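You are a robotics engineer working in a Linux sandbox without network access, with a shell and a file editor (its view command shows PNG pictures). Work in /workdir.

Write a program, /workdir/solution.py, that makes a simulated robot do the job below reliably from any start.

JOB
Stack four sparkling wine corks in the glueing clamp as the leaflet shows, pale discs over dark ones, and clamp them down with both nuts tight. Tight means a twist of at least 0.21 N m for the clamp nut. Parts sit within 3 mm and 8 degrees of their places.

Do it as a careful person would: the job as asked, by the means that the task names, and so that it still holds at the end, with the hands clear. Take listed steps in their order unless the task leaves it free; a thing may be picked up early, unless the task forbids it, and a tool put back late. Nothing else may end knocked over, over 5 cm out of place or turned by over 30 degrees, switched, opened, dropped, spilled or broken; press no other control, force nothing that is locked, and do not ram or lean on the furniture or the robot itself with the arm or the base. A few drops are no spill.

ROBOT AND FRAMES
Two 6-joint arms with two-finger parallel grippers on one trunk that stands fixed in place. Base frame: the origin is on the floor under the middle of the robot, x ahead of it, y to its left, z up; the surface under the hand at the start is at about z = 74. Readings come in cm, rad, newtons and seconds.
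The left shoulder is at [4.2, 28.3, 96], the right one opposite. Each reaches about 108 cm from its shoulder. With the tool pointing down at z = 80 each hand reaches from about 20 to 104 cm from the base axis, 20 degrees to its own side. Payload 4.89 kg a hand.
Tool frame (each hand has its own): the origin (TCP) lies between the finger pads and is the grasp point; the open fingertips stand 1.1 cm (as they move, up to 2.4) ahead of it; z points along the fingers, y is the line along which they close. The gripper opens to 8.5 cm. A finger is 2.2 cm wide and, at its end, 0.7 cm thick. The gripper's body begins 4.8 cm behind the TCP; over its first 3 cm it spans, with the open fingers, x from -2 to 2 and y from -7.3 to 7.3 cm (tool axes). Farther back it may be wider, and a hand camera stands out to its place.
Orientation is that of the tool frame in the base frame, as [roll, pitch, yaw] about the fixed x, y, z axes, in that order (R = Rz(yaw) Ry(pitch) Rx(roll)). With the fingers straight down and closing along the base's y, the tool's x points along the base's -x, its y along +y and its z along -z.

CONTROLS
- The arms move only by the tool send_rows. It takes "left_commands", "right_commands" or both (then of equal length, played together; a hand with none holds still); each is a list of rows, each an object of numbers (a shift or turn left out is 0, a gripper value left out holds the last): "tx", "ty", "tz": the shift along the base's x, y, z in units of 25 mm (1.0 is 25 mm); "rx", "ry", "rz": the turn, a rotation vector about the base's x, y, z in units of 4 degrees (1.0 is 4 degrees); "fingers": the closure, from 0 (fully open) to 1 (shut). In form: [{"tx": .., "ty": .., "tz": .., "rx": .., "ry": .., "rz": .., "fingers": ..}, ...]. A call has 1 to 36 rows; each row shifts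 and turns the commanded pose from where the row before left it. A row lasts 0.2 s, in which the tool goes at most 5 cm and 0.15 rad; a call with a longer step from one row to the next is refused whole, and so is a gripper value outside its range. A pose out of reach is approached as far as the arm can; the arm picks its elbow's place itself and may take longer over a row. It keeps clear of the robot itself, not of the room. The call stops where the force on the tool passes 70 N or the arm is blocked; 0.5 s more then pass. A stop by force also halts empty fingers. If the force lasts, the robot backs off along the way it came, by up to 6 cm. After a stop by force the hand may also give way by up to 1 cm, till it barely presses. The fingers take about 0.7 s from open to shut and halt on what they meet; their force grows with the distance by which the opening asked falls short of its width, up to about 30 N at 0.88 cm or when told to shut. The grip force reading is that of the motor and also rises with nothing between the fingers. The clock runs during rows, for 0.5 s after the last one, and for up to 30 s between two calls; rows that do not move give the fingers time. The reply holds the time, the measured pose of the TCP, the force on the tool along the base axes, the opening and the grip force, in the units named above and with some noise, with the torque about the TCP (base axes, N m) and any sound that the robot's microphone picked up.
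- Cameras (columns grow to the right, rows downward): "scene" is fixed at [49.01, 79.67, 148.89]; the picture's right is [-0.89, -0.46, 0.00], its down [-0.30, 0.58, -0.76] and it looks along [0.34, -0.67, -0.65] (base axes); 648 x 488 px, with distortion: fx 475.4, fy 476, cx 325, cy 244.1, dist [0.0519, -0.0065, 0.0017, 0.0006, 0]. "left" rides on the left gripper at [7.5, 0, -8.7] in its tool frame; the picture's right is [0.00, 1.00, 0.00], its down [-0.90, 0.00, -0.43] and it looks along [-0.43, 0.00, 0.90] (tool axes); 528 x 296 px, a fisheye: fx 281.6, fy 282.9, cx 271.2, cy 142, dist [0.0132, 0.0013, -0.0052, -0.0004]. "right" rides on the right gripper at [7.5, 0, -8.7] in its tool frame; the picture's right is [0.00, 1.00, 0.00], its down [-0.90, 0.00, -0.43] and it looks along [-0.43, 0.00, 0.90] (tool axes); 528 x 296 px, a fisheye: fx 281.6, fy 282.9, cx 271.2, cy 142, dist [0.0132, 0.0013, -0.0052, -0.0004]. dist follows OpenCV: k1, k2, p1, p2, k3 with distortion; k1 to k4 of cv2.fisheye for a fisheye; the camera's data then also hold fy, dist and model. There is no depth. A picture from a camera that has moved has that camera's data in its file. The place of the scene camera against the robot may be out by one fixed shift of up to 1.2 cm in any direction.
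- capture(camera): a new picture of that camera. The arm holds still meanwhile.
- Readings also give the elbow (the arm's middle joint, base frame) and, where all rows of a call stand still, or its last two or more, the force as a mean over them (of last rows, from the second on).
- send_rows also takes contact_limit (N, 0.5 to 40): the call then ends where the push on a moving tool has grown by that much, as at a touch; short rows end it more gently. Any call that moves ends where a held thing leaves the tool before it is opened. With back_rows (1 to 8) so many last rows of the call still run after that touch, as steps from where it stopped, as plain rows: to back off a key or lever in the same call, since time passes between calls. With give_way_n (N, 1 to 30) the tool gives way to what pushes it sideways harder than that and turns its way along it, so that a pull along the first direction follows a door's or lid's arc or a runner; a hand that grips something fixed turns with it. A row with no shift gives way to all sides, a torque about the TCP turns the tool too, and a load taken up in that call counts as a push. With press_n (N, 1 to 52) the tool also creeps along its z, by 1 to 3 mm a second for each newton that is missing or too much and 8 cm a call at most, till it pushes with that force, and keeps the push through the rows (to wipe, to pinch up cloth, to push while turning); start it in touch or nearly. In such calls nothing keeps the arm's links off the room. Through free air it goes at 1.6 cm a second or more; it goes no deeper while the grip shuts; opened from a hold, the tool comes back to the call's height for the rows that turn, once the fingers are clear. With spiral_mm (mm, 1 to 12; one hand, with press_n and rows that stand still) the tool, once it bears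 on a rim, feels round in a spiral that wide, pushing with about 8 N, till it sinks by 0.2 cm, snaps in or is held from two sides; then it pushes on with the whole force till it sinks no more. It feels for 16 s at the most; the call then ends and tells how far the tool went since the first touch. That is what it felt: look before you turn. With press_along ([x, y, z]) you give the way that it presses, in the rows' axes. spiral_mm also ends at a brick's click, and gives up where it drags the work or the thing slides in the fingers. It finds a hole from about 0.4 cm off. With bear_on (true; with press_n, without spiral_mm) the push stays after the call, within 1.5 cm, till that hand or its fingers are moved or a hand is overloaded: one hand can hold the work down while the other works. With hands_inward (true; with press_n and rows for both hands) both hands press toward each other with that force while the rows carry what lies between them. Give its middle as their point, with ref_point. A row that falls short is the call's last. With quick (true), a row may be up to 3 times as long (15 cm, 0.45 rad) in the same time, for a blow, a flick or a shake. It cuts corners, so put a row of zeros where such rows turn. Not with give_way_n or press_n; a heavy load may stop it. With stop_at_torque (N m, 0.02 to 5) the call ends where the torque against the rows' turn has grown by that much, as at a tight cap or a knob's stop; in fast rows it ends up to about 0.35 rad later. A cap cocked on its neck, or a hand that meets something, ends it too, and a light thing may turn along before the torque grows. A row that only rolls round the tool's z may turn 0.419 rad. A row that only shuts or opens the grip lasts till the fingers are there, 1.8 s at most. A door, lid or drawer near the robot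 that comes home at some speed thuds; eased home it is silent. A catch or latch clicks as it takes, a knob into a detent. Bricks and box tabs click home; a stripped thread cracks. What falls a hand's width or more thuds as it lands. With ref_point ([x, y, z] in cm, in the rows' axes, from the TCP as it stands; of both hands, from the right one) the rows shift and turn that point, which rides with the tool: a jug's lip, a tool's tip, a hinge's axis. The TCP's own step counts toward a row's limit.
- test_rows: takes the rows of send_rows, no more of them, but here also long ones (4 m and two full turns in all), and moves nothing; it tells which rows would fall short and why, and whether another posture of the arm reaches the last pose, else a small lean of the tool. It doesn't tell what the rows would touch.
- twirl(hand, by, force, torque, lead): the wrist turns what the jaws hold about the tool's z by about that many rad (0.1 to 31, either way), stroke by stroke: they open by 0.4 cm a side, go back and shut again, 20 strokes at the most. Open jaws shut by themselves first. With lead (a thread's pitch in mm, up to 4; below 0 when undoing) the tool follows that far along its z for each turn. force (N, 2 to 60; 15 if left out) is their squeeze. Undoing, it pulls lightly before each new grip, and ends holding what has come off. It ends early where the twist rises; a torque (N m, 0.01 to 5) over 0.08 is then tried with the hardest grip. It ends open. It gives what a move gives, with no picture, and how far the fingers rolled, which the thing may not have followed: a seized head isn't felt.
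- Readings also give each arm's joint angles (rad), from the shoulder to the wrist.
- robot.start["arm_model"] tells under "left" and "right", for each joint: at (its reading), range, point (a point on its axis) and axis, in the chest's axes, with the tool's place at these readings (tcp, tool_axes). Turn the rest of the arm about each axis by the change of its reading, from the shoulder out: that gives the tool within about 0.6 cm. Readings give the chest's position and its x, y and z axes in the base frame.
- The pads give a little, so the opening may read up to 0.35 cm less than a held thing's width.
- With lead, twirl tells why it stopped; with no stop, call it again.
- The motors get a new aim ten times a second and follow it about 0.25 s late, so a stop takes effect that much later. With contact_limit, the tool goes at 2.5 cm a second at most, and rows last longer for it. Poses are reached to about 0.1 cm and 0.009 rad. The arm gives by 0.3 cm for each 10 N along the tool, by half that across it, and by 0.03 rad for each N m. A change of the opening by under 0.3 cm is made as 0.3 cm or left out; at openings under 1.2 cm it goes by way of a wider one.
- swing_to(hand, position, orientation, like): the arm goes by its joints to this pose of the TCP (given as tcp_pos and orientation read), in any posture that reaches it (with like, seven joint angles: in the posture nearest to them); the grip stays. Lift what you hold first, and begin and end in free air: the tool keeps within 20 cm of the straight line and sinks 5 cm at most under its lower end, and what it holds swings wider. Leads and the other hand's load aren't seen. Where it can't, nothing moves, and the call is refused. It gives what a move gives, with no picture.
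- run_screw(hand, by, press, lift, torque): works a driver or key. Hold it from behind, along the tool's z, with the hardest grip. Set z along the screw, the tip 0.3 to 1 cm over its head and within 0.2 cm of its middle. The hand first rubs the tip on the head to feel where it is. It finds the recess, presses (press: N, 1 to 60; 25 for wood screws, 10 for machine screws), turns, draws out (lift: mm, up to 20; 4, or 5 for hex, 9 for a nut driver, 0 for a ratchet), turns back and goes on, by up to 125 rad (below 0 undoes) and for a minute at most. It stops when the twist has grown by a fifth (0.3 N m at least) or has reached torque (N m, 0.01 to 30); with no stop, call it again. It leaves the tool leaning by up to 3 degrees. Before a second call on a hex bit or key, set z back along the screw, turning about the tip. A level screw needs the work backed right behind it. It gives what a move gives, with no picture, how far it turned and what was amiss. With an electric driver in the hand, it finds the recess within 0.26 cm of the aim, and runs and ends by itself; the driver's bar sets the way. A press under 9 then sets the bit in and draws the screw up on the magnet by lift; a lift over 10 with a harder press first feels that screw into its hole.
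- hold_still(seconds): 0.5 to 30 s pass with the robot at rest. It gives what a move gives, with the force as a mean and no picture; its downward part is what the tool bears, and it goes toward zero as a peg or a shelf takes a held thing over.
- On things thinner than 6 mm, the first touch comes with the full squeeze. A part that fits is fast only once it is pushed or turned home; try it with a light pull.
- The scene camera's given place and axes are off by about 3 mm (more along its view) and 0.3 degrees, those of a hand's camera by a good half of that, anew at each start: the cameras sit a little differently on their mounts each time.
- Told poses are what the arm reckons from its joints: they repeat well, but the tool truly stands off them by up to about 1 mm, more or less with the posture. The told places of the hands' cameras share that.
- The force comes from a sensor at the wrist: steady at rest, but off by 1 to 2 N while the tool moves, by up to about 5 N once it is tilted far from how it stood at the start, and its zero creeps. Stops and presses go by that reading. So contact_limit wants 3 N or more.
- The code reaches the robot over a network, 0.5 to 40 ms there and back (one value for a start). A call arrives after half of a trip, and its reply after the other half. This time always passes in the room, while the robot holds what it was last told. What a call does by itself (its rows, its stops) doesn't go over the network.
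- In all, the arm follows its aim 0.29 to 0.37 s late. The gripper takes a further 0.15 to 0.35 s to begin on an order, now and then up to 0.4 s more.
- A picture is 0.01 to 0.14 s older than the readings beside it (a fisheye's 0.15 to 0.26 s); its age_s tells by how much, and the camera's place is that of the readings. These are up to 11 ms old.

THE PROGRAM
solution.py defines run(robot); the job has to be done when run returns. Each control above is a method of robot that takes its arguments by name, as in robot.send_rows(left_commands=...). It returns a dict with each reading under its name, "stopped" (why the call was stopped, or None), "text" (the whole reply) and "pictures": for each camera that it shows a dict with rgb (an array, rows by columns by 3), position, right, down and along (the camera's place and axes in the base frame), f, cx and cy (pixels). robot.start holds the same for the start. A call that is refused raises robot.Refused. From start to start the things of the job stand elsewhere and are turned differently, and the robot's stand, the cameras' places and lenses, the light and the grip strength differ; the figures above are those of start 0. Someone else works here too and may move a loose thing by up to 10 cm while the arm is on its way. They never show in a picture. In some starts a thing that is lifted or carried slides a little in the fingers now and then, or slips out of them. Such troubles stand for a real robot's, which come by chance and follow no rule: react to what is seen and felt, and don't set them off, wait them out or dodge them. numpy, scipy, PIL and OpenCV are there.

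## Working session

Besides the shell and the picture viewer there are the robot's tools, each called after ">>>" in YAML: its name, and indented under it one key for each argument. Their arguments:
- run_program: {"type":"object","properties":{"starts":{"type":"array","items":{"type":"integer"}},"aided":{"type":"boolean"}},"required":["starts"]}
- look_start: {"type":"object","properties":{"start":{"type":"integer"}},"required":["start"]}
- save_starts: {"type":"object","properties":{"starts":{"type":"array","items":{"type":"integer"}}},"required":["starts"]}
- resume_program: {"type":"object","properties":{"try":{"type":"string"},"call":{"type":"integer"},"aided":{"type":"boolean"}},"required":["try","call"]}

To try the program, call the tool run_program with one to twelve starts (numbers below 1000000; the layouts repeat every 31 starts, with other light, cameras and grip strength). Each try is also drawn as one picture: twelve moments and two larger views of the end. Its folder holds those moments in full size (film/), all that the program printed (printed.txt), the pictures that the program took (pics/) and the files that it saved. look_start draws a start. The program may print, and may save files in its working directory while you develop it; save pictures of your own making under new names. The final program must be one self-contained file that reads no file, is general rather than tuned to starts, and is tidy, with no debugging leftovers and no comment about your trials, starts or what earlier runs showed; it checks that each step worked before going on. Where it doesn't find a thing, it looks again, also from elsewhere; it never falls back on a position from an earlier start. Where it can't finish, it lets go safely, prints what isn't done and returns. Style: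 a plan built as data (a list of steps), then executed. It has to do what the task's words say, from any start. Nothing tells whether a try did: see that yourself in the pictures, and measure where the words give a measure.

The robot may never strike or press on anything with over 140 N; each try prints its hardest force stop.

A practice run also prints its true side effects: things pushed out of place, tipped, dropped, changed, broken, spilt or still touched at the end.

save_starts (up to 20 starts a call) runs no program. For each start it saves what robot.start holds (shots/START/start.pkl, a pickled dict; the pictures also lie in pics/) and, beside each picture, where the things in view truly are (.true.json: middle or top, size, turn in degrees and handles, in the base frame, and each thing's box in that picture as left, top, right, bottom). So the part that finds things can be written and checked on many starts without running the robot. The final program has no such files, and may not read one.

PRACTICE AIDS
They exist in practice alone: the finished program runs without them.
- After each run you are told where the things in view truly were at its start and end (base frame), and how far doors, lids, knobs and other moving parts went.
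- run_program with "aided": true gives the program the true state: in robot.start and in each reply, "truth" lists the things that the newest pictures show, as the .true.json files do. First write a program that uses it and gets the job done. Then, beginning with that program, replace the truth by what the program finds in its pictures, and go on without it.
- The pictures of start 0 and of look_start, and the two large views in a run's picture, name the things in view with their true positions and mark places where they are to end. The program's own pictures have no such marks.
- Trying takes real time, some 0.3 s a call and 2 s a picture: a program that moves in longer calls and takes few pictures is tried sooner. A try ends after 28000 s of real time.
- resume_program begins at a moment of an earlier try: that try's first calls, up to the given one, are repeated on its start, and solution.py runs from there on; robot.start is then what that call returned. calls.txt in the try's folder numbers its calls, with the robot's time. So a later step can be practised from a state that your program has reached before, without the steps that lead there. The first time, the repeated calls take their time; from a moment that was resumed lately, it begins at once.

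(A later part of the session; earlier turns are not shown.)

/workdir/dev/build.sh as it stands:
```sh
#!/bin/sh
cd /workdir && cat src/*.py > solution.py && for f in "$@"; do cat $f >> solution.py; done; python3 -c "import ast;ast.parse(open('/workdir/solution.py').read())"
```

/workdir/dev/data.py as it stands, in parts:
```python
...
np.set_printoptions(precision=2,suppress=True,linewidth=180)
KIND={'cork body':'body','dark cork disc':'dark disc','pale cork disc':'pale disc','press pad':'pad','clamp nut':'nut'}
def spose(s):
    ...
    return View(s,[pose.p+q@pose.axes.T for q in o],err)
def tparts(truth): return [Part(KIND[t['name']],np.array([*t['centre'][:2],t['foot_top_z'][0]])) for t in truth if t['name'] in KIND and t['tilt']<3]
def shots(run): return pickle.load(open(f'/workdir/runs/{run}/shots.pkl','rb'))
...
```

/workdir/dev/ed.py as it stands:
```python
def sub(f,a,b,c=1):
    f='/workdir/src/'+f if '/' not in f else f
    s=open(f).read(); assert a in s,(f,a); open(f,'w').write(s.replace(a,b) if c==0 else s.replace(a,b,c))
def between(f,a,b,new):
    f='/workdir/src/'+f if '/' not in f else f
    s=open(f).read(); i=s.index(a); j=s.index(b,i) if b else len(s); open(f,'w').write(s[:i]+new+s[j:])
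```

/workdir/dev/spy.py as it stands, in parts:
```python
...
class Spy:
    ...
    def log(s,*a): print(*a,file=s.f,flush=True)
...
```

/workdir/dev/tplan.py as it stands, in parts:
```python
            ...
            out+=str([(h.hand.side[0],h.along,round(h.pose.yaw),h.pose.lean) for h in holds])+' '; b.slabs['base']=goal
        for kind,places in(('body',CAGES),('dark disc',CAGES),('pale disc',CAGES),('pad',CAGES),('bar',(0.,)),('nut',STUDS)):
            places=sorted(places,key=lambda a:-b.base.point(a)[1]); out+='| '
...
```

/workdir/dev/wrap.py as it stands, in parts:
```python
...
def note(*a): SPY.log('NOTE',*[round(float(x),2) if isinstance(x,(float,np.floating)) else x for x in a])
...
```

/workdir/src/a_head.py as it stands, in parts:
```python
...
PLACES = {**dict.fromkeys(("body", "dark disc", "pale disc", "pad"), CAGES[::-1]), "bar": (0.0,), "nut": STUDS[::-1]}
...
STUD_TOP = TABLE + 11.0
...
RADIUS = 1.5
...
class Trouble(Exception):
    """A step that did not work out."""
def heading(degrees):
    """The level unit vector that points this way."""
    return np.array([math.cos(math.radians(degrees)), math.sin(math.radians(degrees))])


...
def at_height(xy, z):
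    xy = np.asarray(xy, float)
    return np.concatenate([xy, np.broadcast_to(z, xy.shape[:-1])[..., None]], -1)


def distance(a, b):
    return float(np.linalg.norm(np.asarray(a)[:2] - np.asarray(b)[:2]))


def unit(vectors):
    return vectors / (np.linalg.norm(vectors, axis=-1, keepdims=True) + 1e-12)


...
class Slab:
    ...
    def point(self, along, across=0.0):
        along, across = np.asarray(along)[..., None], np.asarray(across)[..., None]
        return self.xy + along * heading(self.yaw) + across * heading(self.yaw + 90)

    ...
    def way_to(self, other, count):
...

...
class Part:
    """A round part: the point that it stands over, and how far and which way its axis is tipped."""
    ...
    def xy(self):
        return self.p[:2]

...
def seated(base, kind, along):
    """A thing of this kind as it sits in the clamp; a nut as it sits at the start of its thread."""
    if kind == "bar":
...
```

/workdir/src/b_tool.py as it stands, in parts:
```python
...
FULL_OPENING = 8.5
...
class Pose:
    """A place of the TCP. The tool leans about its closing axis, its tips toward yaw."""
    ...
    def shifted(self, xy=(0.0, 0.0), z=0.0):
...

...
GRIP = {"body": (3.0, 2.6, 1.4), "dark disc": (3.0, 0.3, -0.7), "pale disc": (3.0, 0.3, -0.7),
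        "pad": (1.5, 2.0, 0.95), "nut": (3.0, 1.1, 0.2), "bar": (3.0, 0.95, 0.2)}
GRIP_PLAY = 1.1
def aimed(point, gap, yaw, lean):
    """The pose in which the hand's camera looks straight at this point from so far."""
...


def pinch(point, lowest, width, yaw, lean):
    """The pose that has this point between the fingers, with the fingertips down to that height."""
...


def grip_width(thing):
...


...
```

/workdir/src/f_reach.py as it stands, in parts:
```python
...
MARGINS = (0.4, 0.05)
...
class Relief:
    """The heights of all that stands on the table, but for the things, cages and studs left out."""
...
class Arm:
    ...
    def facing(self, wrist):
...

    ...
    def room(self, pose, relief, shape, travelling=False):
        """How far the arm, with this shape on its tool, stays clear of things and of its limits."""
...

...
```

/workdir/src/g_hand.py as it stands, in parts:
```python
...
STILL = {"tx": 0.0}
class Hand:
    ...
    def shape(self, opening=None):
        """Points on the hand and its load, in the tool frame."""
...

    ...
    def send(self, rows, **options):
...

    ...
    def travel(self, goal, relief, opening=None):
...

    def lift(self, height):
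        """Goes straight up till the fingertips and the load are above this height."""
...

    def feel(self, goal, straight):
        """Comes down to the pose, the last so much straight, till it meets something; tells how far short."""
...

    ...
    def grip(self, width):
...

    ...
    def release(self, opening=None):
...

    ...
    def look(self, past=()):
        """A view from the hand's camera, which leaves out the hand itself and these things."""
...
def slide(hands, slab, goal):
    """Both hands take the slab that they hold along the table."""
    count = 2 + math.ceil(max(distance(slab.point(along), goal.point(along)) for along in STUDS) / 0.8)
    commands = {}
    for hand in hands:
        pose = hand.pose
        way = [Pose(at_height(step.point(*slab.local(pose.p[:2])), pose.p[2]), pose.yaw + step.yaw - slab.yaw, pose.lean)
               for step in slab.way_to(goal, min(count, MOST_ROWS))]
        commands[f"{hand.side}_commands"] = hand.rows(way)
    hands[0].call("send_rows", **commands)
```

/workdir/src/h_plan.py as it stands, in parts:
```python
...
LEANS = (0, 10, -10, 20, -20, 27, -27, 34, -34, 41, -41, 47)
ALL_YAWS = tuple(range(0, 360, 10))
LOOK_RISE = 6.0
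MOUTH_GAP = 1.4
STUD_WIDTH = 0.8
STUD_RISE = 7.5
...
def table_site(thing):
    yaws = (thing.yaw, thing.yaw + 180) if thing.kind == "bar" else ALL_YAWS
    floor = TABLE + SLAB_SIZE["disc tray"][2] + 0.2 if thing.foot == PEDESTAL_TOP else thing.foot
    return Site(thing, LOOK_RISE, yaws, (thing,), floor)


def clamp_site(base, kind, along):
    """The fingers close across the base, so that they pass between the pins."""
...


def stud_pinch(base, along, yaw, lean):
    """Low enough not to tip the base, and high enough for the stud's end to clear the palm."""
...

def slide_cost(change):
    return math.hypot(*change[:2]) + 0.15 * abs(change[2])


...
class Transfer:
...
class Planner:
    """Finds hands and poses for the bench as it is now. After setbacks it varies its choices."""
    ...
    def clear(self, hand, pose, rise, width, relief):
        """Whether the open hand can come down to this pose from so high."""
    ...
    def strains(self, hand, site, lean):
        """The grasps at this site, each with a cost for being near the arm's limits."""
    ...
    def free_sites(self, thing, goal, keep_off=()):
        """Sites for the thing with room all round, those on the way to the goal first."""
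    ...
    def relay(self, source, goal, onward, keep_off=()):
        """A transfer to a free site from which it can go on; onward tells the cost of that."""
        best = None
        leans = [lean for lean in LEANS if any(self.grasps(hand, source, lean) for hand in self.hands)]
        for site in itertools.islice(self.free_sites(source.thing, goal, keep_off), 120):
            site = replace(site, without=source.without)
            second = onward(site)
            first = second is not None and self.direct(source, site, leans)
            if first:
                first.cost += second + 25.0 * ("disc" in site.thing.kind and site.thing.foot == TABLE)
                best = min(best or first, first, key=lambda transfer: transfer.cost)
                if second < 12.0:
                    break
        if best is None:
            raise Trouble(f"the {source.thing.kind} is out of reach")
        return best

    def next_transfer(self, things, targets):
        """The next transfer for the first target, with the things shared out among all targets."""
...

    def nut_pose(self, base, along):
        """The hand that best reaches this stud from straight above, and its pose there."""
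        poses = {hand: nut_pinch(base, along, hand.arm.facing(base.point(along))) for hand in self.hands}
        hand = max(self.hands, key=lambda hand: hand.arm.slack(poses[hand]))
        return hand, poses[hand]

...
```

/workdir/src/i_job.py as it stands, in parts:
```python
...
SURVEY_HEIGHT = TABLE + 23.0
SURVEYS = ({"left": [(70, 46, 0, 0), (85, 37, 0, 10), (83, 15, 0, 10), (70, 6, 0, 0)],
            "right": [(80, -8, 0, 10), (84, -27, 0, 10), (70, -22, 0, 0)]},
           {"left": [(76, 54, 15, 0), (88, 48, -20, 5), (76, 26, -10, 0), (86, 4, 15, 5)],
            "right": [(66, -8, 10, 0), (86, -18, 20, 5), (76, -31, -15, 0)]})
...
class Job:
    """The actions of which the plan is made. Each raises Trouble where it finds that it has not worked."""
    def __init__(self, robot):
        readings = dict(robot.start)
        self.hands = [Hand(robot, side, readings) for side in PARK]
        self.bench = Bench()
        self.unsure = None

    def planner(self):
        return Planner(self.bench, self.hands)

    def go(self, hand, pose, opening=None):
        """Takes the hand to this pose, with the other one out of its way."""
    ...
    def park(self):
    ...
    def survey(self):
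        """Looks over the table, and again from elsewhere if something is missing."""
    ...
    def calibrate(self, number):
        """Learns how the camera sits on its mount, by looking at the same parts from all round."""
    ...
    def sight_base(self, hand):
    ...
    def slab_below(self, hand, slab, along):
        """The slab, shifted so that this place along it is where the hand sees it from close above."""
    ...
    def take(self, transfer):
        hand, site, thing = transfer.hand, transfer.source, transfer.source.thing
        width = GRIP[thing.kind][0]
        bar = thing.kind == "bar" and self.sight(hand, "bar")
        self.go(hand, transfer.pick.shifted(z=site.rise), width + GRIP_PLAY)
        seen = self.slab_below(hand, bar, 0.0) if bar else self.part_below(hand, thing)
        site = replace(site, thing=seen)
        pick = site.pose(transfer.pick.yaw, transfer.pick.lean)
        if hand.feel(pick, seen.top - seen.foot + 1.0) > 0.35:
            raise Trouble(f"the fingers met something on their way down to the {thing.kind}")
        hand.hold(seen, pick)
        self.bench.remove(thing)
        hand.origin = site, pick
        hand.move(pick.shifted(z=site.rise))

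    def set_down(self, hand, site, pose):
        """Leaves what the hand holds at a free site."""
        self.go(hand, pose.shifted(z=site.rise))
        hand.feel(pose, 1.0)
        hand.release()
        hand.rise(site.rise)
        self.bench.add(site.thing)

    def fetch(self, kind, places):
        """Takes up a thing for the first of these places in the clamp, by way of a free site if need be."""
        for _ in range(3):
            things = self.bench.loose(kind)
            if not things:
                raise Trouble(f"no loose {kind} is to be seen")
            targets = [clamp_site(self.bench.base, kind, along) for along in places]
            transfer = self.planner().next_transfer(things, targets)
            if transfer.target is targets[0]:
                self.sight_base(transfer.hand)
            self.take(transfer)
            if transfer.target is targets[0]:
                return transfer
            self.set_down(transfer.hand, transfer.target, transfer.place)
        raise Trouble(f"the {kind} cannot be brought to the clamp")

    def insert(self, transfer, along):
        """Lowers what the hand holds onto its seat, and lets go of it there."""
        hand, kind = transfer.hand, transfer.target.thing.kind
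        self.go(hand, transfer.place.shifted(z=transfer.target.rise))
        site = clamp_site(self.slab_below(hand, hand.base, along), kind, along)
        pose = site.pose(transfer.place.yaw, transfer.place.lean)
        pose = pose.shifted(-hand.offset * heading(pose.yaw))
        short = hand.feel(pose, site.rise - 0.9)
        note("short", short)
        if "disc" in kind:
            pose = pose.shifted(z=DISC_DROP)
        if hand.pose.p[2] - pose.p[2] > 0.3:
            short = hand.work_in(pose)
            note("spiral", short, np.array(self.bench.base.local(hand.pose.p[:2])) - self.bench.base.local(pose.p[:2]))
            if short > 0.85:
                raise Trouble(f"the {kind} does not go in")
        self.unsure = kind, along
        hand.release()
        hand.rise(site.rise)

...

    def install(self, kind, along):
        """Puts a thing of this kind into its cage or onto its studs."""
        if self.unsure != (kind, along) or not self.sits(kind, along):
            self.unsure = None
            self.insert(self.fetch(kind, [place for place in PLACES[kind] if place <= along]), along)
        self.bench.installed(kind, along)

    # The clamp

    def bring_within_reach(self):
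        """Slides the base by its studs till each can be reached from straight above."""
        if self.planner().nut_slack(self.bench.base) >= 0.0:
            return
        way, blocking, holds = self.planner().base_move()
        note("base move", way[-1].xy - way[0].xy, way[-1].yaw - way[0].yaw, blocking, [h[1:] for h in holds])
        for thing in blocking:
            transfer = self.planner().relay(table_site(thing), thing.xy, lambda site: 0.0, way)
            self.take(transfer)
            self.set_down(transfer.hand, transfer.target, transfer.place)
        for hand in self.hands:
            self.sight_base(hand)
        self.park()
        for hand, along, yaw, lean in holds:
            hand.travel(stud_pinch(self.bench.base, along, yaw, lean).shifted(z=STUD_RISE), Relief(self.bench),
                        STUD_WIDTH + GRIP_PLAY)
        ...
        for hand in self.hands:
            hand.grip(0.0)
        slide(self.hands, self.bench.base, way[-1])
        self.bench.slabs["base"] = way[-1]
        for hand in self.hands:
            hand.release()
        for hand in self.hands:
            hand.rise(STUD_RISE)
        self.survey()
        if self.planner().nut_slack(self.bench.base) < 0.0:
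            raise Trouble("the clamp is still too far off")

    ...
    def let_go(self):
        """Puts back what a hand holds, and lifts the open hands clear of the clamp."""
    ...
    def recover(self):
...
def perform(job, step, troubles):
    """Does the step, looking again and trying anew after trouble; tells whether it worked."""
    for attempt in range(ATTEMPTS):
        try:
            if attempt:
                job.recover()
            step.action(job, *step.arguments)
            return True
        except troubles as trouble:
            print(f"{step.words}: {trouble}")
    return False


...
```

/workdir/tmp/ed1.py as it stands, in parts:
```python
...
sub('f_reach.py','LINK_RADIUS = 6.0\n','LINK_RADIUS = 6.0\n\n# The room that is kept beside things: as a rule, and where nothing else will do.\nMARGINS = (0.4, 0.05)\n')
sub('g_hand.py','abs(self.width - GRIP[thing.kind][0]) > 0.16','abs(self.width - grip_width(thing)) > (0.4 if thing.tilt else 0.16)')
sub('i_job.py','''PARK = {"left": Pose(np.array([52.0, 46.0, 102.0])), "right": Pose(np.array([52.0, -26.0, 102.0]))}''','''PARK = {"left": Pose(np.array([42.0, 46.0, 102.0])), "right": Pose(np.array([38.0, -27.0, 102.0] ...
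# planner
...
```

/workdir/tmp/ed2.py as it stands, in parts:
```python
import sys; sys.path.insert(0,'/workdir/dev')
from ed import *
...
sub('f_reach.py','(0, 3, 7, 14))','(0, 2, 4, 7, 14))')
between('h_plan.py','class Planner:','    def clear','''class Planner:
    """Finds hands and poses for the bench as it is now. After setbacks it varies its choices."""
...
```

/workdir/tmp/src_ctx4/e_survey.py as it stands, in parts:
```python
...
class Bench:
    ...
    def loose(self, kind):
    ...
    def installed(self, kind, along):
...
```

View /workdir/tmp/p.png

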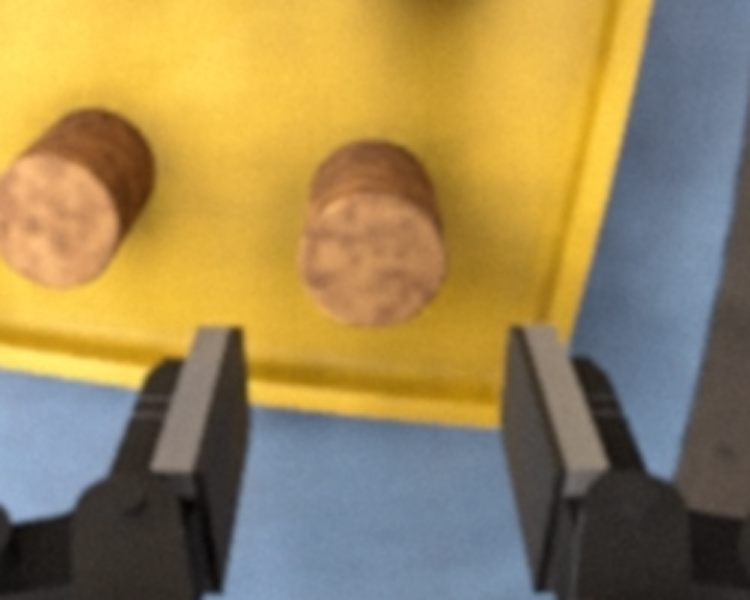

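```bash
cd /workdir && cat > tmp/ed3.py <<'EOF'
import sys; sys.path.insert(0,'/workdir/dev')
from ed import *
sub('h_plan.py','''def slide_cost''','''def gauge_pinch(base, along, height, yaw, lean):
    """The lower corners of the fingertips come down to this height, on either side of this place."""
    middle = at_height(base.point(along) + 0.7 * np.sign(lean) * heading(yaw), height + 1.1 * heading(abs(lean))[1])
    return pinch(middle, height, 2 * RADIUS, yaw, lean)


def slide_cost''')
sub('h_plan.py','''    yaws = (thing.yaw, thing.yaw + 180) if thing.kind == "bar" else ALL_YAWS
''','''    yaws = (thing.yaw, thing.yaw + 180) if thing.kind == "bar" or thing.tilt % 180 else ALL_YAWS
''')
sub('h_plan.py','''                if second < 12.0:
                    break''','''                if first.cost < 25.0:
                    break''')
sub('h_plan.py','''    def nut_pose(''','''    def landing(self, hand, thing, lean, yaw):
        """A free site where the hand can leave the thing with this lean, and its pose there, near this yaw."""
        goal = hand.arm.shoulder[:2] * [0.0, 0.4] + [80.0, 0.0]
        for site in itertools.islice(self.free_sites(thing, goal), 80):
            site = site if thing.kind == "bar" else replace(site, yaws=ALL_YAWS)
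            places = [(pose, cost + abs(pose.yaw - yaw) / 30) for pose, cost in self.strains(hand, site, lean)]
            if places:
                return site, min(places, key=lambda place: place[1])[0]
        return None

    def righting(self, part):
        """A transfer to a free site, on which the lean changes so that the part comes upright, or nearly."""
        source, options = table_site(part), []
        for hand, lean in itertools.product(self.hands, RIGHTING_LEANS):
            for pick, strain in self.strains(hand, source, lean):
                tilt = math.copysign(part.tilt, heading(pick.yaw - part.yaw)[0])
                for turn in (tilt,) if part.kind == "pad" else (tilt, tilt - math.copysign(180, tilt)):
                    for end in RIGHTING_LEANS:
                        cost = strain + abs(lean + turn - end) + (abs(lean) + abs(end)) / 4
                        options.append((cost, hand, pick, end))
        for _, hand, pick, end in sorted(options, key=lambda option: option[0])[:40]:
            landing = self.landing(hand, part, end, pick.yaw)
            if landing:
                return Transfer(hand, source, pick, *landing, 0.0)
        raise Trouble(f"the fallen {part.kind} is out of reach")

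    def gauge(self, along, height):
        """A hand and a pose in which its fingers can feel across the clamp at this place."""
        for lean, hand, turn in itertools.product(LEANS, self.hands, (0, 180)):
            pose = gauge_pinch(self.bench.base, along, height, self.bench.base.yaw + turn, lean)
            if self.clear(hand, pose, STUD_TOP + MOUTH_GAP - height, GAUGE_OPENING - GRIP_PLAY, self.relief(along)):
                return hand, pose
        raise Trouble("the clamp is out of reach")

    def nut_pose(''')
sub('h_plan.py','''ALL_YAWS =''','''RIGHTING_LEANS = (-56, -45, -30, -15, 0, 15, 30, 45)
ALL_YAWS =''')
sub('h_plan.py','''STUD_WIDTH = 0.8''','''GAUGE_OPENING = 5.5
STUD_WIDTH = 0.8''')
sub('i_job.py','''        self.unsure = None

    def planner(self):
        return Planner(self.bench, self.hands)
''','''        self.setbacks = 0

    def planner(self, margin=MARGINS[0]):
        return Planner(self.bench, self.hands, self.setbacks, margin)

    def planned(self, method, *arguments):
        """What this method of the planner finds, with less room to spare if it must be."""
        with contextlib.suppress(Trouble):
            return method(self.planner(), *arguments)
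        return method(self.planner(MARGINS[1]), *arguments)
''')
sub('i_job.py','transfer = self.planner().next_transfer(things, targets)','transfer = self.planned(Planner.next_transfer, things, targets)')
sub('i_job.py','transfer = self.planner().relay(table_site(thing), thing.xy, lambda site: 0.0, way)','transfer = self.planned(Planner.relay, table_site(thing), thing.xy, lambda site: 0.0, way)')
sub('i_job.py','width = GRIP[thing.kind][0]','width = grip_width(thing)')
between('i_job.py','        self.unsure = kind, along\n','    # The clamp','''        hand.release()
        hand.rise(site.rise)

    def meets(self, along, height):
        """Feels across the clamp from this height up; the hand that meets a part there stays shut on it."""
        hand, pose = self.planner().gauge(along, height)
        rise = STUD_TOP + MOUTH_GAP - height
        self.sight_base(hand)
        self.go(hand, pose.shifted(z=rise), GAUGE_OPENING)
        pose = gauge_pinch(self.slab_below(hand, hand.base, along), along, height, pose.yaw, pose.lean)
        if hand.feel(pose, rise - 0.5) > 0.3:
            raise Trouble("something lies on the clamp")
        hand.grip(2 * RADIUS - 0.5)
        note("gauge", along, height, hand.width)
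        if hand.width > 2 * RADIUS - 0.3:
            return hand
        self.back_out(hand)
        return None

    @staticmethod
    def back_out(hand):
        hand.release(GAUGE_OPENING)
        hand.lift(STUD_TOP + MOUTH_GAP)

    def sits(self, kind, along):
        """Whether a thing of this kind has come to sit in its place after all."""
        hand = self.meets(along, seated(self.bench.base, kind, along).foot + (1.4 if kind == "body" else 0.25))
        if hand:
            self.back_out(hand)
        return bool(hand)

    def install(self, kind, along):
        """Puts a thing of this kind into its cage or onto its studs."""
        if not (self.setbacks and self.sits(kind, along)):
            self.insert(self.fetch(kind, [place for place in PLACES[kind] if place <= along]), along)
        self.bench.installed(kind, along)

''')
between('i_job.py','        note("base move"','        self.survey()\n        if self.planner().nut_slack','''        note("base move", way[-1].xy - way[0].xy, way[-1].yaw - way[0].yaw, blocking, [(h.along, h.pose.lean) for h in holds])
        for thing in blocking:
            transfer = self.planned(Planner.relay, table_site(thing), thing.xy, lambda site: 0.0, way)
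            self.take(transfer)
            self.set_down(transfer.hand, transfer.target, transfer.place)
        hands = [hold.hand for hold in holds]
        for hand in hands:
            self.sight_base(hand)
        self.park()
        for hold in holds:
            hand, along, pose = hold.hand, hold.along, hold.pose
            hand.travel(pose.shifted(z=STUD_RISE), Relief(self.bench), STUD_WIDTH + GRIP_PLAY)
            base = self.slab_below(hand, hand.base, along)
            if hand.feel(stud_pinch(base, along, pose.yaw, pose.lean), STUD_RISE - 0.5) > 0.5:
                raise Trouble("the fingers met something on their way down the stud")
        for hand in hands:
            hand.grip(0.0)
        slide(hands, self.bench.base, way[-1])
        self.bench.slabs["base"] = way[-1]
        for hand in hands:
            hand.release()
        for hand in hands:
            hand.rise(STUD_RISE)
''')
sub('i_job.py','''            if attempt:
                job.recover()
''','''            job.setbacks = attempt
            if attempt:
                job.recover()
''')
sub('g_hand.py','"""Both hands take the slab','"""The hands take the slab')
EOF
python3 tmp/ed3.py && cat > tmp/e13.py <<'EOF'

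def _run(robot):
    """dev: lets parts fall from the hand in mid-air and photographs them."""
    job=Job(robot); job.survey(); job.calibrate(0); job.calibrate(1)
    rng=np.random.default_rng(int(job.bench.base.xy[0]*1000)); rec={}
    import pickle
    for kind in ('body','body','dark disc','dark disc','pale disc','pale disc','pad','pad','nut'):
        try:
            t=job.planner().next_transfer(job.bench.loose(kind),[clamp_site(job.bench.base,kind,a) for a in PLACES[kind]])
            job.take(t); h=t.hand; p=h.pose
            d=unit(job.bench.base.xy-p.p[:2])*rng.uniform(1,10)+rng.normal(0,2,2)
            g=replace(p.shifted(d,rng.uniform(0,2)),lean=float(np.clip(p.lean+rng.choice([-1,1])*rng.uniform(0,40),-45,40)))
            rows=h.rows(p.way_to(g,2.0))+[dict(STILL) for _ in range(4)]; rows[max(0,len(rows)-7)]['fingers']=0.0
            h.held,h.load=None,[]; h.send(rows); h.lift(STUD_TOP+2)
        except Trouble as e: print(kind,e); job.hands[0].held=job.hands[1].held=None; job.let_go()
    robot.log('STEP dropped call',robot.n); rec['first']=len(robot.shots)
    truth=[]
    for stations in SURVEYS:
        for hand in job.hands:
            for x,y,yaw,lean in stations[hand.side]:
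                try: job.go(hand,Pose(np.array([x,y,SURVEY_HEIGHT]),yaw,lean),FULL_OPENING)
                except Trouble as e: print('station',x,y,e); continue
                hand.look()
                truth+=[t for t in robot.truth if all(t['name']!=u['name'] or np.linalg.norm(np.subtract(t['centre'],u['centre']))>.5 for u in truth)]
    rec['truth']=truth; rec['close']=[]; rec['last']=len(robot.shots)
    odd=[t for t in truth if t['name'] in('cork body','dark cork disc','pale cork disc','press pad','clamp nut') and all(distance(t['centre'],p.xy)>.6 for p in job.bench.parts)]
    for t in odd:
        print(t['name'],t['centre'],t['tilt'],t['foot_top_z'])
        c=np.array(t['centre']); first=len(robot.shots)
        hand=min(job.hands,key=lambda h:distance(c,h.arm.shoulder)); pl=job.planner()
        for roll in(-100,0,100):
            for gap,lean,turn in sorted(itertools.product((16,19,23),(0,15,30,42),(0,25,-25,50,-50)),key=lambda o:3*o[0]+o[1]/2+abs(o[2])/2):
                pose=aimed(c,gap,hand.arm.facing(c)+roll+turn,lean)
                if hand.arm.room(pose,pl.relief(),hand.shape(8.5),True)>=.8 and pose.p[2]>t['foot_top_z'][1]+3:
                    try: job.go(hand,pose,8.5); hand.look()
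                    except Trouble as e: print(e)
                    break
        rec['close'].append((t,first,len(robot.shots)))
    pickle.dump(rec,open('rec.pkl','wb'))
    b=job.bench; thing=lambda t:dict(vars(t))
    STATES[0]=dict(step='x',slabs=[thing(t) for t in b.slabs.values()],parts=[thing(t) for t in b.parts],stacks=b.stacks,bar_on=False,nuts_on=[],rim=b.rim,fixed=b.fixed)
EOF
sh dev/build.sh dev/spy.py dev/wrap.py tmp/e13.py && python3 dev/tplan.py 29 23 7 2>&1 | tail -3; sh dev/build.sh dev/spy.py dev/wrap.py tmp/e13.py
```

```text
29: b3 d6 MOVE [-8.  1.] 0 clear bar r0 [('l', 12.8, 60, 0)] | l0 l0 l0 l0 | r10 l0 l0 l10 | r10 l0 l0 l0 | r10 r20 l0 l10 | l10 | l0 l0  12s
23: b3 d6 MOVE [-10.   6.] 4 clear bar l0 [('l', 12.8, 60, 0)] | l0 l0 l0 l0 | l0 l10 l20 l27 | l0 l0 l10 l20 | l0 l20 r34>T>l0 l41 | l0 | l0 l0  19s
7: b3 d6 MOVE [-2.  1.] -8 [('l', 12.8, 0, 0), ('r', -12.8, 20, 12)] | l0 l0 l0 l0 | r0>T>l0 l20 l27 l27 | l10 l10 l20 l27 | l0 l41 r34 r20 | l0 | l0 l0  13s
```

>>> run_program:
  starts: [17,18,20,22,25,3]
  aided: true

```text
start 17: the program crashed; ended at 112 s after 57 calls; force stops 0; side effects: none; picture: runs/022_start17/film.png
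truly, at the start (base frame, cm): clamp base middle [87.7, 3.6, 79.5], turned 88.0 degrees; cork body middle [75.4, 37.6, 76.2], turned -117.0 degrees; dark cork disc middle [78.0, -15.4, 76.1], turned -96.0 degrees; pale cork disc middle [71.6, -14.8, 76.1], turned -96.0 degrees; press pad middle [75.4, 9.8, 75.2], turned -28.0 degrees; cork body middle [78.6, 44.0, 76.2], turned -117.0 degrees; dark cork disc middle [77.4, -21.0, 76.1], turned -96.0 degrees; pale cork disc middle [71.0, -20.4, 76.1], turned -96.0 degrees; press pad middle [63.4, -23.4, 75.2], turned 100.0 degrees; cork body middle [69.3, 40.7, 76.2], turned -117.0 degrees; dark cork disc middle [76.9, -26.6, 76.1], turned -96.0 degrees; pale cork disc middle [70.5, -26.0, 76.1], turned -96.0 degrees; press pad middle [97.2, -1.3, 75.2], turned 144.0 degrees; cork body middle [72.6, 47.1, 76.2], turned -117.0 degrees; dark cork disc middle [76.3, -32.2, 76.1], turned -96.0 degrees; pale cork disc middle [70.0, -31.5, 76.1], turned -96.0 degrees
truly, at the end (base frame, cm): clamp base middle [87.7, 3.6, 79.5], turned 88.0 degrees; cork body middle [75.4, 37.6, 76.2], turned -117.0 degrees; dark cork disc middle [76.9, -13.5, 75.7], turned -93.0 degrees; pale cork disc middle [71.6, -14.8, 76.1], turned -96.0 degrees; press pad middle [75.4, 9.8, 75.2], turned -28.0 degrees; cork body middle [77.5, 41.2, 76.2], turned -113.0 degrees; dark cork disc middle [77.4, -21.0, 76.1], turned -96.0 degrees; pale cork disc middle [71.0, -20.4, 76.1], turned -96.0 degrees; press pad middle [63.4, -23.4, 75.2], turned 100.0 degrees; cork body middle [69.3, 40.7, 76.2], turned -117.0 degrees; dark cork disc middle [76.9, -26.6, 76.1], turned -96.0 degrees; pale cork disc middle [70.5, -26.0, 76.1], turned -96.0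 degrees; press pad middle [97.2, -1.3, 75.2], turned 144.0 degrees; cork body middle [73.7, 43.0, 76.2], turned -115.0 degrees; dark cork disc middle [76.3, -32.2, 76.1], turned -96.0 degrees; pale cork disc middle [70.0, -31.6, 76.1], turned -96.0 degrees
body the fingers did not shut on the body
dark disc the left hand did not arrive: it fell short
calls 57 clock 112.0 shots 18
Traceback (most recent call last):
  File "solution.py", line 1758, in _run
    h.held,h.load=None,[]; h.send(rows); h.lift(STUD_TOP+2)
                                         ~~~~~~^^^^^^^^^^^^
  File "solution.py", line 978, in lift
    self.move(pose.shifted(z=height - lowest))
    ~~~~~~~~~^^^^^^^^^^^^^^^^^^^^^^^^^^^^^^^^^
  File "solution.py", line 967, in move
    raise Trouble(f"the {self.side} hand did not arrive: {stopped or 'it fell short'}")
<run_path>.Trouble: the left hand did not arrive: it fell short

During handling of the above exception, another exception occurred:

Traceback (most recent call last):
  File "solution.py", line 1743, in run
    try: _run(spy)
         ~~~~^^^^^
  File "solution.py", line 1759, in _run
    except Trouble as e: print(kind,e); job.hands[0].held=job.hands[1].held=None; job.let_go()
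                                                                                  ~~~~~~~~~~^^
  File "solution.py", line 1624, in let_go
    hand.lift(STUD_TOP + 4.0)
    ~~~~~~~~~^^^^^^^^^^^^^^^^
  File "solution.py", line 978, in lift
    self.move(pose.shifted(z=height - lowest))
    ~~~~~~~~~^^^^^^^^^^^^^^^^^^^^^^^^^^^^^^^^^
  File "solution.py", line 967, in move
    raise Trouble(f"the {self.side} hand did not arrive: {stopped or 'it fell short'}")
<run_path>.Trouble: the left hand did not arrive: it fell short

start 18: the program crashed; ended at 193 s after 101 calls; force stops 0; side effects: none; picture: runs/022_start18/film.png
truly, at the start (base frame, cm): clamp base middle [85.7, 9.8, 79.5], turned -124.0 degrees; cork body middle [80.0, 43.7, 76.2], turned -70.0 degrees; dark cork disc middle [73.7, -13.4, 76.1], turned -96.0 degrees; pale cork disc middle [67.3, -12.7, 76.1], turned -96.0 degrees; press pad middle [64.9, -39.5, 75.2], turned -146.0 degrees; cork body middle [77.5, 50.5, 76.2], turned -70.0 degrees; dark cork disc middle [73.1, -18.9, 76.1], turned -96.0 degrees; pale cork disc middle [66.8, -18.3, 76.1], turned -96.0 degrees; press pad middle [91.4, -15.0, 75.2], turned 62.0 degrees; cork body middle [73.6, 41.4, 76.2], turned -70.0 degrees; dark cork disc middle [72.6, -24.5, 76.1], turned -96.0 degrees; pale cork disc middle [66.2, -23.8, 76.1], turned -96.0 degrees; press pad middle [84.6, -15.7, 75.2], turned 66.0 degrees; cork body middle [71.1, 48.1, 76.2], turned -70.0 degrees; dark cork disc middle [72.0, -30.1, 76.1], turned -96.0 degrees; pale cork disc middle [65.6, -29.4, 76.1], turned -96.0 degrees
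truly, at the end (base frame, cm): clamp base middle [85.9, 10.1, 79.5], turned -124.0 degrees; cork body middle [76.6, 42.8, 75.9], turned -162.0 degrees; dark cork disc middle [80.1, -5.8, 75.0], turned -99.0 degrees; pale cork disc middle [68.9, -10.5, 75.3], turned -94.0 degrees; press pad middle [64.9, -39.5, 75.2], turned -146.0 degrees; cork body middle [79.4, 50.5, 76.2], turned -63.0 degrees; dark cork disc middle [74.7, -15.7, 75.3], turned -98.0 degrees; pale cork disc middle [68.9, -14.6, 75.7], turned -97.0 degrees; press pad middle [91.7, -14.6, 75.2], turned 72.0 degrees; cork body middle [73.6, 41.4, 76.2], turned -70.0 degrees; dark cork disc middle [72.6, -24.5, 76.1], turned -96.0 degrees; pale cork disc middle [66.2, -23.8, 76.1], turned -96.0 degrees; press pad middle [83.0, -8.8, 75.2], turned 73.0 degrees; cork body middle [71.1, 48.1, 76.2], turned -70.0 degrees; dark cork disc middle [72.0, -30.1, 76.1], turned -96.0 degrees; pale cork disc middle [65.6, -29.4, 76.1], turned -96.0 degrees
nut the left hand did not arrive: it fell short
calls 101 clock 193.2 shots 24
Traceback (most recent call last):
  File "solution.py", line 1758, in _run
    h.held,h.load=None,[]; h.send(rows); h.lift(STUD_TOP+2)
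                                         ~~~~~~^^^^^^^^^^^^
  File "solution.py", line 978, in lift
    self.move(pose.shifted(z=height - lowest))
    ~~~~~~~~~^^^^^^^^^^^^^^^^^^^^^^^^^^^^^^^^^
  File "solution.py", line 967, in move
    raise Trouble(f"the {self.side} hand did not arrive: {stopped or 'it fell short'}")
<run_path>.Trouble: the left hand did not arrive: it fell short

During handling of the above exception, another exception occurred:

Traceback (most recent call last):
  File "solution.py", line 1743, in run
    try: _run(spy)
         ~~~~^^^^^
  File "solution.py", line 1759, in _run
    except Trouble as e: print(kind,e); job.hands[0].held=job.hands[1].held=None; job.let_go()
                                                                                  ~~~~~~~~~~^^
  File "solution.py", line 1624, in let_go
    hand.lift(STUD_TOP + 4.0)
    ~~~~~~~~~^^^^^^^^^^^^^^^^
  File "solution.py", line 978, in lift
    self.move(pose.shifted(z=height - lowest))
    ~~~~~~~~~^^^^^^^^^^^^^^^^^^^^^^^^^^^^^^^^^
  File "solution.py", line 967, in move
    raise Trouble(f"the {self.side} hand did not arrive: {stopped or 'it fell short'}")
<run_path>.Trouble: the left hand did not arrive: it fell short

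start 20: the program crashed; ended at 175 s after 82 calls; force stops 0; side effects: none; picture: runs/022_start20/film.png
truly, at the start (base frame, cm): clamp base middle [83.2, 8.2, 79.5], turned -90.0 degrees; cork body middle [79.7, 44.9, 76.2], turned -61.0 degrees; dark cork disc middle [87.7, -16.5, 76.1], turned -120.0 degrees; pale cork disc middle [82.2, -13.3, 76.1], turned -120.0 degrees; press pad middle [93.3, 5.1, 75.2], turned 104.0 degrees; cork body middle [76.2, 51.2, 76.2], turned -61.0 degrees; dark cork disc middle [84.9, -21.3, 76.1], turned -120.0 degrees; pale cork disc middle [79.3, -18.1, 76.1], turned -120.0 degrees; press pad middle [91.7, 16.9, 75.2], turned -132.0 degrees; cork body middle [73.7, 41.6, 76.2], turned -61.0 degrees; dark cork disc middle [82.1, -26.2, 76.1], turned -120.0 degrees; pale cork disc middle [76.5, -22.9, 76.1], turned -120.0 degrees; press pad middle [98.7, -6.1, 75.2], turned 59.0 degrees; cork body middle [70.3, 47.9, 76.2], turned -61.0 degrees; dark cork disc middle [79.3, -31.0, 76.1], turned -120.0 degrees; pale cork disc middle [73.7, -27.8, 76.1], turned -120.0 degrees
truly, at the end (base frame, cm): clamp base middle [83.3, 11.4, 79.5], turned -90.0 degrees; cork body middle [79.7, 44.9, 76.2], turned -61.0 degrees; dark cork disc middle [88.2, -14.0, 75.3], turned -120.0 degrees; pale cork disc middle [81.8, -8.1, 74.8], turned -119.0 degrees; press pad middle [93.3, 5.1, 75.2], turned 104.0 degrees; cork body middle [76.4, 49.3, 76.2], turned -62.0 degrees; dark cork disc middle [83.9, -18.3, 75.3], turned -123.0 degrees; pale cork disc middle [80.4, -16.0, 75.7], turned -124.0 degrees; press pad middle [91.7, 16.9, 75.2], turned -132.0 degrees; cork body middle [72.6, 49.2, 76.2], turned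 -43.0 degrees; dark cork disc middle [82.1, -26.2, 76.1], turned -120.0 degrees; pale cork disc middle [76.5, -22.9, 76.1], turned -120.0 degrees; press pad middle [98.7, -6.1, 75.2], turned 59.0 degrees; cork body middle [70.0, 44.7, 76.2], turned -52.0 degrees; dark cork disc middle [79.3, -31.0, 76.1], turned -120.0 degrees; pale cork disc middle [73.7, -27.8, 76.1], turned -120.0 degrees
pale disc the left hand did not arrive: it fell short
calls 82 clock 175.0 shots 21
Traceback (most recent call last):
  File "solution.py", line 1758, in _run
    h.held,h.load=None,[]; h.send(rows); h.lift(STUD_TOP+2)
                                         ~~~~~~^^^^^^^^^^^^
  File "solution.py", line 978, in lift
    self.move(pose.shifted(z=height - lowest))
    ~~~~~~~~~^^^^^^^^^^^^^^^^^^^^^^^^^^^^^^^^^
  File "solution.py", line 967, in move
    raise Trouble(f"the {self.side} hand did not arrive: {stopped or 'it fell short'}")
<run_path>.Trouble: the left hand did not arrive: it fell short

During handling of the above exception, another exception occurred:

Traceback (most recent call last):
  File "solution.py", line 1743, in run
    try: _run(spy)
         ~~~~^^^^^
  File "solution.py", line 1759, in _run
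    except Trouble as e: print(kind,e); job.hands[0].held=job.hands[1].held=None; job.let_go()
                                                                                  ~~~~~~~~~~^^
  File "solution.py", line 1624, in let_go
    hand.lift(STUD_TOP + 4.0)
    ~~~~~~~~~^^^^^^^^^^^^^^^^
  File "solution.py", line 978, in lift
    self.move(pose.shifted(z=height - lowest))
    ~~~~~~~~~^^^^^^^^^^^^^^^^^^^^^^^^^^^^^^^^^
  File "solution.py", line 967, in move
    raise Trouble(f"the {self.side} hand did not arrive: {stopped or 'it fell short'}")
<run_path>.Trouble: the left hand did not arrive: it fell short

start 22: the program ran to its end; ended at 359 s after 180 calls; force stops 0; side effects: none; picture: runs/022_start22/film.png
truly, at the start (base frame, cm): clamp base middle [78.2, 12.0, 79.5], turned -93.0 degrees; cork body middle [82.0, 43.4, 76.2], turned -97.0 degrees; dark cork disc middle [80.4, -15.4, 76.1], turned -90.0 degrees; pale cork disc middle [74.0, -15.4, 76.1], turned -90.0 degrees; press pad middle [93.8, 13.4, 75.2], turned -132.0 degrees; cork body middle [82.9, 50.6, 76.2], turned -97.0 degrees; dark cork disc middle [80.4, -21.0, 76.1], turned -90.0 degrees; pale cork disc middle [74.0, -21.0, 76.1], turned -90.0 degrees; press pad middle [89.0, -22.8, 75.2], turned -82.0 degrees; cork body middle [75.3, 44.3, 76.2], turned -97.0 degrees; dark cork disc middle [80.4, -26.6, 76.1], turned -90.0 degrees; pale cork disc middle [74.0, -26.6, 76.1], turned -90.0 degrees; press pad middle [87.7, 3.4, 75.2], turned -178.0 degrees; cork body middle [76.2, 51.4, 76.2], turned -97.0 degrees; dark cork disc middle [80.3, -32.2, 76.1], turned -90.0 degrees; pale cork disc middle [73.9, -32.2, 76.1], turned -90.0 degrees
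truly, at the end (base frame, cm): clamp base middle [78.6, 11.9, 79.5], turned -91.0 degrees; cork body middle [82.0, 43.4, 76.2], turned -97.0 degrees; dark cork disc middle [80.0, -13.0, 75.3], turned -99.0 degrees; pale cork disc middle [75.2, -13.1, 75.3], turned -90.0 degrees; press pad middle [95.9, 7.6, 75.2], turned -39.0 degrees; cork body middle [82.3, 46.6, 76.2], turned -95.0 degrees; dark cork disc middle [80.7, -17.5, 75.7], turned -87.0 degrees; pale cork disc middle [73.0, -19.7, 75.8], turned -93.0 degrees; press pad middle [89.0, -22.8, 75.2], turned -82.0 degrees; cork body middle [75.3, 44.3, 76.2], turned -97.0 degrees; dark cork disc middle [80.4, -26.6, 76.1], turned -90.0 degrees; pale cork disc middle [74.0, -26.6, 76.1], turned -90.0 degrees; cork body middle [76.6, 51.1, 76.2], turned -92.0 degrees; dark cork disc middle [80.3, -32.2, 76.1], turned -90.0 degrees; pale cork disc middle [73.9, -32.2, 76.1], turned -90.0 degrees; clamp bar middle [67.8, 15.5, 74.6], turned -84.0 degrees
dark cork disc [80.0, -13.0, 75.3] 0 [75.0, 75.6]
pale cork disc [75.2, -13.1, 75.3] 0 [75.0, 75.6]
press pad [95.9, 7.6, 75.2] 0 [74.0, 76.4]
cork body [82.3, 46.6, 76.2] 0 [74.4, 78.0]
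dark cork disc [80.7, -17.5, 75.7] 18 [75.0, 76.5]
pale cork disc [73.0, -19.7, 75.8] 21 [74.8, 76.9]
cork body [75.3, 44.3, 76.2] 0 [74.4, 78.0]
cork body [76.6, 51.1, 76.2] 0 [74.4, 78.0]
calls 180 clock 359.1 shots 62

start 25: the program crashed; ended at 168 s after 81 calls; force stops 0; side effects: none; picture: runs/022_start25/film.png
truly, at the start (base frame, cm): clamp base middle [91.0, 5.4, 79.5], turned -83.0 degrees; cork body middle [75.0, 40.0, 76.2], turned -108.0 degrees; dark cork disc middle [82.2, -19.2, 76.1], turned -105.0 degrees; pale cork disc middle [76.0, -17.6, 76.1], turned -105.0 degrees; press pad middle [100.3, -17.0, 75.2], turned -4.0 degrees; cork body middle [77.2, 46.9, 76.2], turned -108.0 degrees; dark cork disc middle [80.8, -24.7, 76.1], turned -105.0 degrees; pale cork disc middle [74.6, -23.0, 76.1], turned -105.0 degrees; press pad middle [63.4, -27.1, 75.2], turned 114.0 degrees; cork body middle [68.5, 42.1, 76.2], turned -108.0 degrees; dark cork disc middle [79.4, -30.1, 76.1], turned -105.0 degrees; pale cork disc middle [73.2, -28.5, 76.1], turned -105.0 degrees; press pad middle [90.7, -31.1, 75.2], turned 62.0 degrees; cork body middle [70.7, 49.0, 76.2], turned -108.0 degrees; dark cork disc middle [77.9, -35.5, 76.1], turned -105.0 degrees; pale cork disc middle [71.8, -33.9, 76.1], turned -105.0 degrees
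truly, at the end (base frame, cm): clamp base middle [91.0, 5.4, 79.5], turned -83.0 degrees; cork body middle [74.8, 40.0, 76.2], turned -104.0 degrees; dark cork disc middle [82.7, -16.6, 75.3], turned -105.0 degrees; pale cork disc middle [81.1, -11.9, 74.3], turned -102.0 degrees; press pad middle [100.3, -17.0, 75.2], turned -4.0 degrees; cork body middle [75.6, 43.0, 75.9], turned -115.0 degrees; dark cork disc middle [80.8, -24.7, 76.1], turned -105.0 degrees; pale cork disc middle [75.4, -21.4, 75.8], turned -102.0 degrees; press pad middle [63.4, -27.1, 75.2], turned 114.0 degrees; cork body middle [68.5, 42.1, 76.2], turned -108.0 degrees; dark cork disc middle [77.4, -31.0, 75.7], turned -106.0 degrees; pale cork disc middle [73.2, -28.5, 76.1], turned -105.0 degrees; press pad middle [90.7, -31.1, 75.2], turned 62.0 degrees; cork body middle [72.6, 44.5, 76.2], turned -112.0 degrees; dark cork disc middle [77.9, -35.5, 76.1], turned -105.0 degrees; pale cork disc middle [71.8, -33.9, 76.1], turned -105.0 degrees
pale disc the left hand did not arrive: it fell short
calls 81 clock 167.9 shots 21
Traceback (most recent call last):
  File "solution.py", line 1758, in _run
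    h.held,h.load=None,[]; h.send(rows); h.lift(STUD_TOP+2)
                                         ~~~~~~^^^^^^^^^^^^
  File "solution.py", line 978, in lift
    self.move(pose.shifted(z=height - lowest))
    ~~~~~~~~~^^^^^^^^^^^^^^^^^^^^^^^^^^^^^^^^^
  File "solution.py", line 967, in move
    raise Trouble(f"the {self.side} hand did not arrive: {stopped or 'it fell short'}")
<run_path>.Trouble: the left hand did not arrive: it fell short

During handling of the above exception, another exception occurred:

Traceback (most recent call last):
  File "solution.py", line 1743, in run
    try: _run(spy)
         ~~~~^^^^^
  File "solution.py", line 1759, in _run
    except Trouble as e: print(kind,e); job.hands[0].held=job.hands[1].held=None; job.let_go()
                                                                                  ~~~~~~~~~~^^
  File "solution.py", line 1624, in let_go
    hand.lift(STUD_TOP + 4.0)
    ~~~~~~~~~^^^^^^^^^^^^^^^^
  File "solution.py", line 978, in lift
    self.move(pose.shifted(z=height - lowest))
    ~~~~~~~~~^^^^^^^^^^^^^^^^^^^^^^^^^^^^^^^^^
  File "solution.py", line 967, in move
    raise Trouble(f"the {self.side} hand did not arrive: {stopped or 'it fell short'}")
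<run_path>.Trouble: the left hand did not arrive: it fell short

start 3: the program crashed; ended at 170 s after 83 calls; force stops 0; side effects: none; picture: runs/022_start3/film.png
truly, at the start (base frame, cm): clamp base middle [79.7, 9.4, 79.5], turned -81.0 degrees; cork body middle [76.8, 41.8, 76.2], turned -84.0 degrees; dark cork disc middle [78.2, -16.3, 76.1], turned -91.0 degrees; pale cork disc middle [71.8, -16.1, 76.1], turned -91.0 degrees; press pad middle [95.1, -10.5, 75.2], turned 137.0 degrees; cork body middle [76.1, 49.0, 76.2], turned -84.0 degrees; dark cork disc middle [78.0, -21.8, 76.1], turned -91.0 degrees; pale cork disc middle [71.6, -21.7, 76.1], turned -91.0 degrees; press pad middle [89.5, -2.1, 75.2], turned 98.0 degrees; cork body middle [70.1, 41.2, 76.2], turned -84.0 degrees; dark cork disc middle [77.9, -27.4, 76.1], turned -91.0 degrees; pale cork disc middle [71.5, -27.3, 76.1], turned -91.0 degrees; press pad middle [85.8, -18.6, 75.2], turned -171.0 degrees; cork body middle [69.4, 48.3, 76.2], turned -84.0 degrees; dark cork disc middle [77.7, -33.0, 76.1], turned -91.0 degrees; pale cork disc middle [71.3, -32.9, 76.1], turned -91.0 degrees
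truly, at the end (base frame, cm): clamp base middle [79.7, 9.4, 79.5], turned -81.0 degrees; cork body middle [76.8, 41.8, 76.2], turned -84.0 degrees; dark cork disc middle [79.9, -9.4, 74.3], turned -94.0 degrees; pale cork disc middle [72.5, -11.3, 74.3], turned 85.0 degrees; press pad middle [95.1, -10.5, 75.2], turned 137.0 degrees; cork body middle [75.5, 49.1, 76.2], turned -80.0 degrees; dark cork disc middle [77.9, -20.3, 75.8], turned -90.0 degrees; pale cork disc middle [73.4, -22.0, 75.8], turned -94.0 degrees; press pad middle [89.5, -2.1, 75.2], turned 98.0 degrees; cork body middle [70.1, 41.2, 76.2], turned -84.0 degrees; dark cork disc middle [77.9, -27.4, 76.1], turned -91.0 degrees; pale cork disc middle [71.5, -27.3, 76.1], turned -91.0 degrees; press pad middle [85.8, -18.6, 75.2], turned -171.0 degrees; cork body middle [70.1, 49.1, 76.2], turned -79.0 degrees; dark cork disc middle [77.7, -33.0, 76.1], turned -91.0 degrees; pale cork disc middle [71.3, -32.9, 76.1], turned -91.0 degrees
pale disc the left hand did not arrive: it fell short
calls 83 clock 170.4 shots 21
Traceback (most recent call last):
  File "solution.py", line 1758, in _run
    h.held,h.load=None,[]; h.send(rows); h.lift(STUD_TOP+2)
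                                         ~~~~~~^^^^^^^^^^^^
  File "solution.py", line 978, in lift
    self.move(pose.shifted(z=height - lowest))
    ~~~~~~~~~^^^^^^^^^^^^^^^^^^^^^^^^^^^^^^^^^
  File "solution.py", line 967, in move
    raise Trouble(f"the {self.side} hand did not arrive: {stopped or 'it fell short'}")
<run_path>.Trouble: the left hand did not arrive: it fell short

During handling of the above exception, another exception occurred:

Traceback (most recent call last):
  File "solution.py", line 1743, in run
    try: _run(spy)
         ~~~~^^^^^
  File "solution.py", line 1759, in _run
    except Trouble as e: print(kind,e); job.hands[0].held=job.hands[1].held=None; job.let_go()
                                                                                  ~~~~~~~~~~^^
  File "solution.py", line 1624, in let_go
    hand.lift(STUD_TOP + 4.0)
    ~~~~~~~~~^^^^^^^^^^^^^^^^
  File "solution.py", line 978, in lift
    self.move(pose.shifted(z=height - lowest))
    ~~~~~~~~~^^^^^^^^^^^^^^^^^^^^^^^^^^^^^^^^^
  File "solution.py", line 967, in move
    raise Trouble(f"the {self.side} hand did not arrive: {stopped or 'it fell short'}")
<run_path>.Trouble: the left hand did not arrive: it fell short
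```

```bash
cd /workdir
for s in 17 18 20 25 3; do grep -m1 -B3 "TROUBLE the left hand did not" runs/022_start$s/log.txt | cut -c1-170 | head -3; echo; done
cat > tmp/e12.py <<'EOF'

def note(*a): pass
def run(robot):
    print([l for l in robot.start['text'].split('\n') if 'joint' in l or 'reach' in l or 'elbow' in l])
    for name,row in (('up',dict(tz=1)),):
        print(name, robot.test_rows(left_commands=[row,row])['text'])
EOF
sh dev/build.sh dev/spy.py tmp/e12.py
```

```text
  #53 t107.7 l move<take 4r  [78.03, -15.17, 83.62] y-80.0 l10.1 F[-0.5, -0.2, -0.4] w3.04
  #54 t109.3 l  7r  [76.91, -15.18, 83.6] y-80.0 l-2.2 F[0.1, 0.2, -0.7] w8.53
  #55 t110.3 l move<lift 4r  [76.78, -15.04, 85.77] y-80.0 l-2.0 F[-0.3, 0.0, -0.3] w8.53

  #97 t188.6 l move<take 4r  [102.19, 37.14, 82.74] y-0.4 l19.8 F[0.4, -0.1, -1.4] w3.0
  #98 t190.2 l  8r  [100.51, 33.77, 82.96] y-0.3 l6.9 F[0.4, 0.0, 0.0] w8.53
  #99 t191.3 l move<lift 4r  [100.27, 33.79, 85.59] y-0.4 l7.1 F[0.2, 0.0, 0.2] w8.53

  #78 t170.5 l move<take 4r  [79.21, -17.96, 83.55] y-40.0 l10.1 F[-0.4, 0.2, -0.2] w3.08
  #79 t172.1 l  8r  [80.31, -16.28, 83.64] y-39.9 l6.0 F[-0.4, -0.1, 0.1] w8.52
  #80 t173.1 l move<lift 4r  [80.14, -16.15, 85.85] y-39.9 l6.2 F[0.2, -0.3, 0.0] w8.52

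  #77 t164.1 l move<take 4r  [74.5, -22.86, 83.58] y-49.9 l9.9 F[0.1, 0.4, -1.1] w3.03
  #78 t164.9 l  8r  [75.43, -22.01, 83.92] y-49.9 l6.3 F[0.4, 0.1, -0.2] w3.03
  #79 t165.9 l move<lift 4r  [75.32, -21.78, 86.57] y-50.0 l6.5 F[0.0, -0.3, 0.0] w3.03

  #78 t166.0 l  6r  [73.13, -21.78, 84.82] y-79.6 l2.7 F[0.2, -0.2, 0.7] w8.51
  #79 t166.8 l move<lift 3r  [73.03, -21.6, 87.02] y-79.5 l3.0 F[-0.4, 0.2, 0.2] w8.51
  #80 t167.7 l move<lift 3r  [72.93, -21.65, 87.45] y-79.6 l3.1 F[0.0, -0.1, 0.0] w8.51
```

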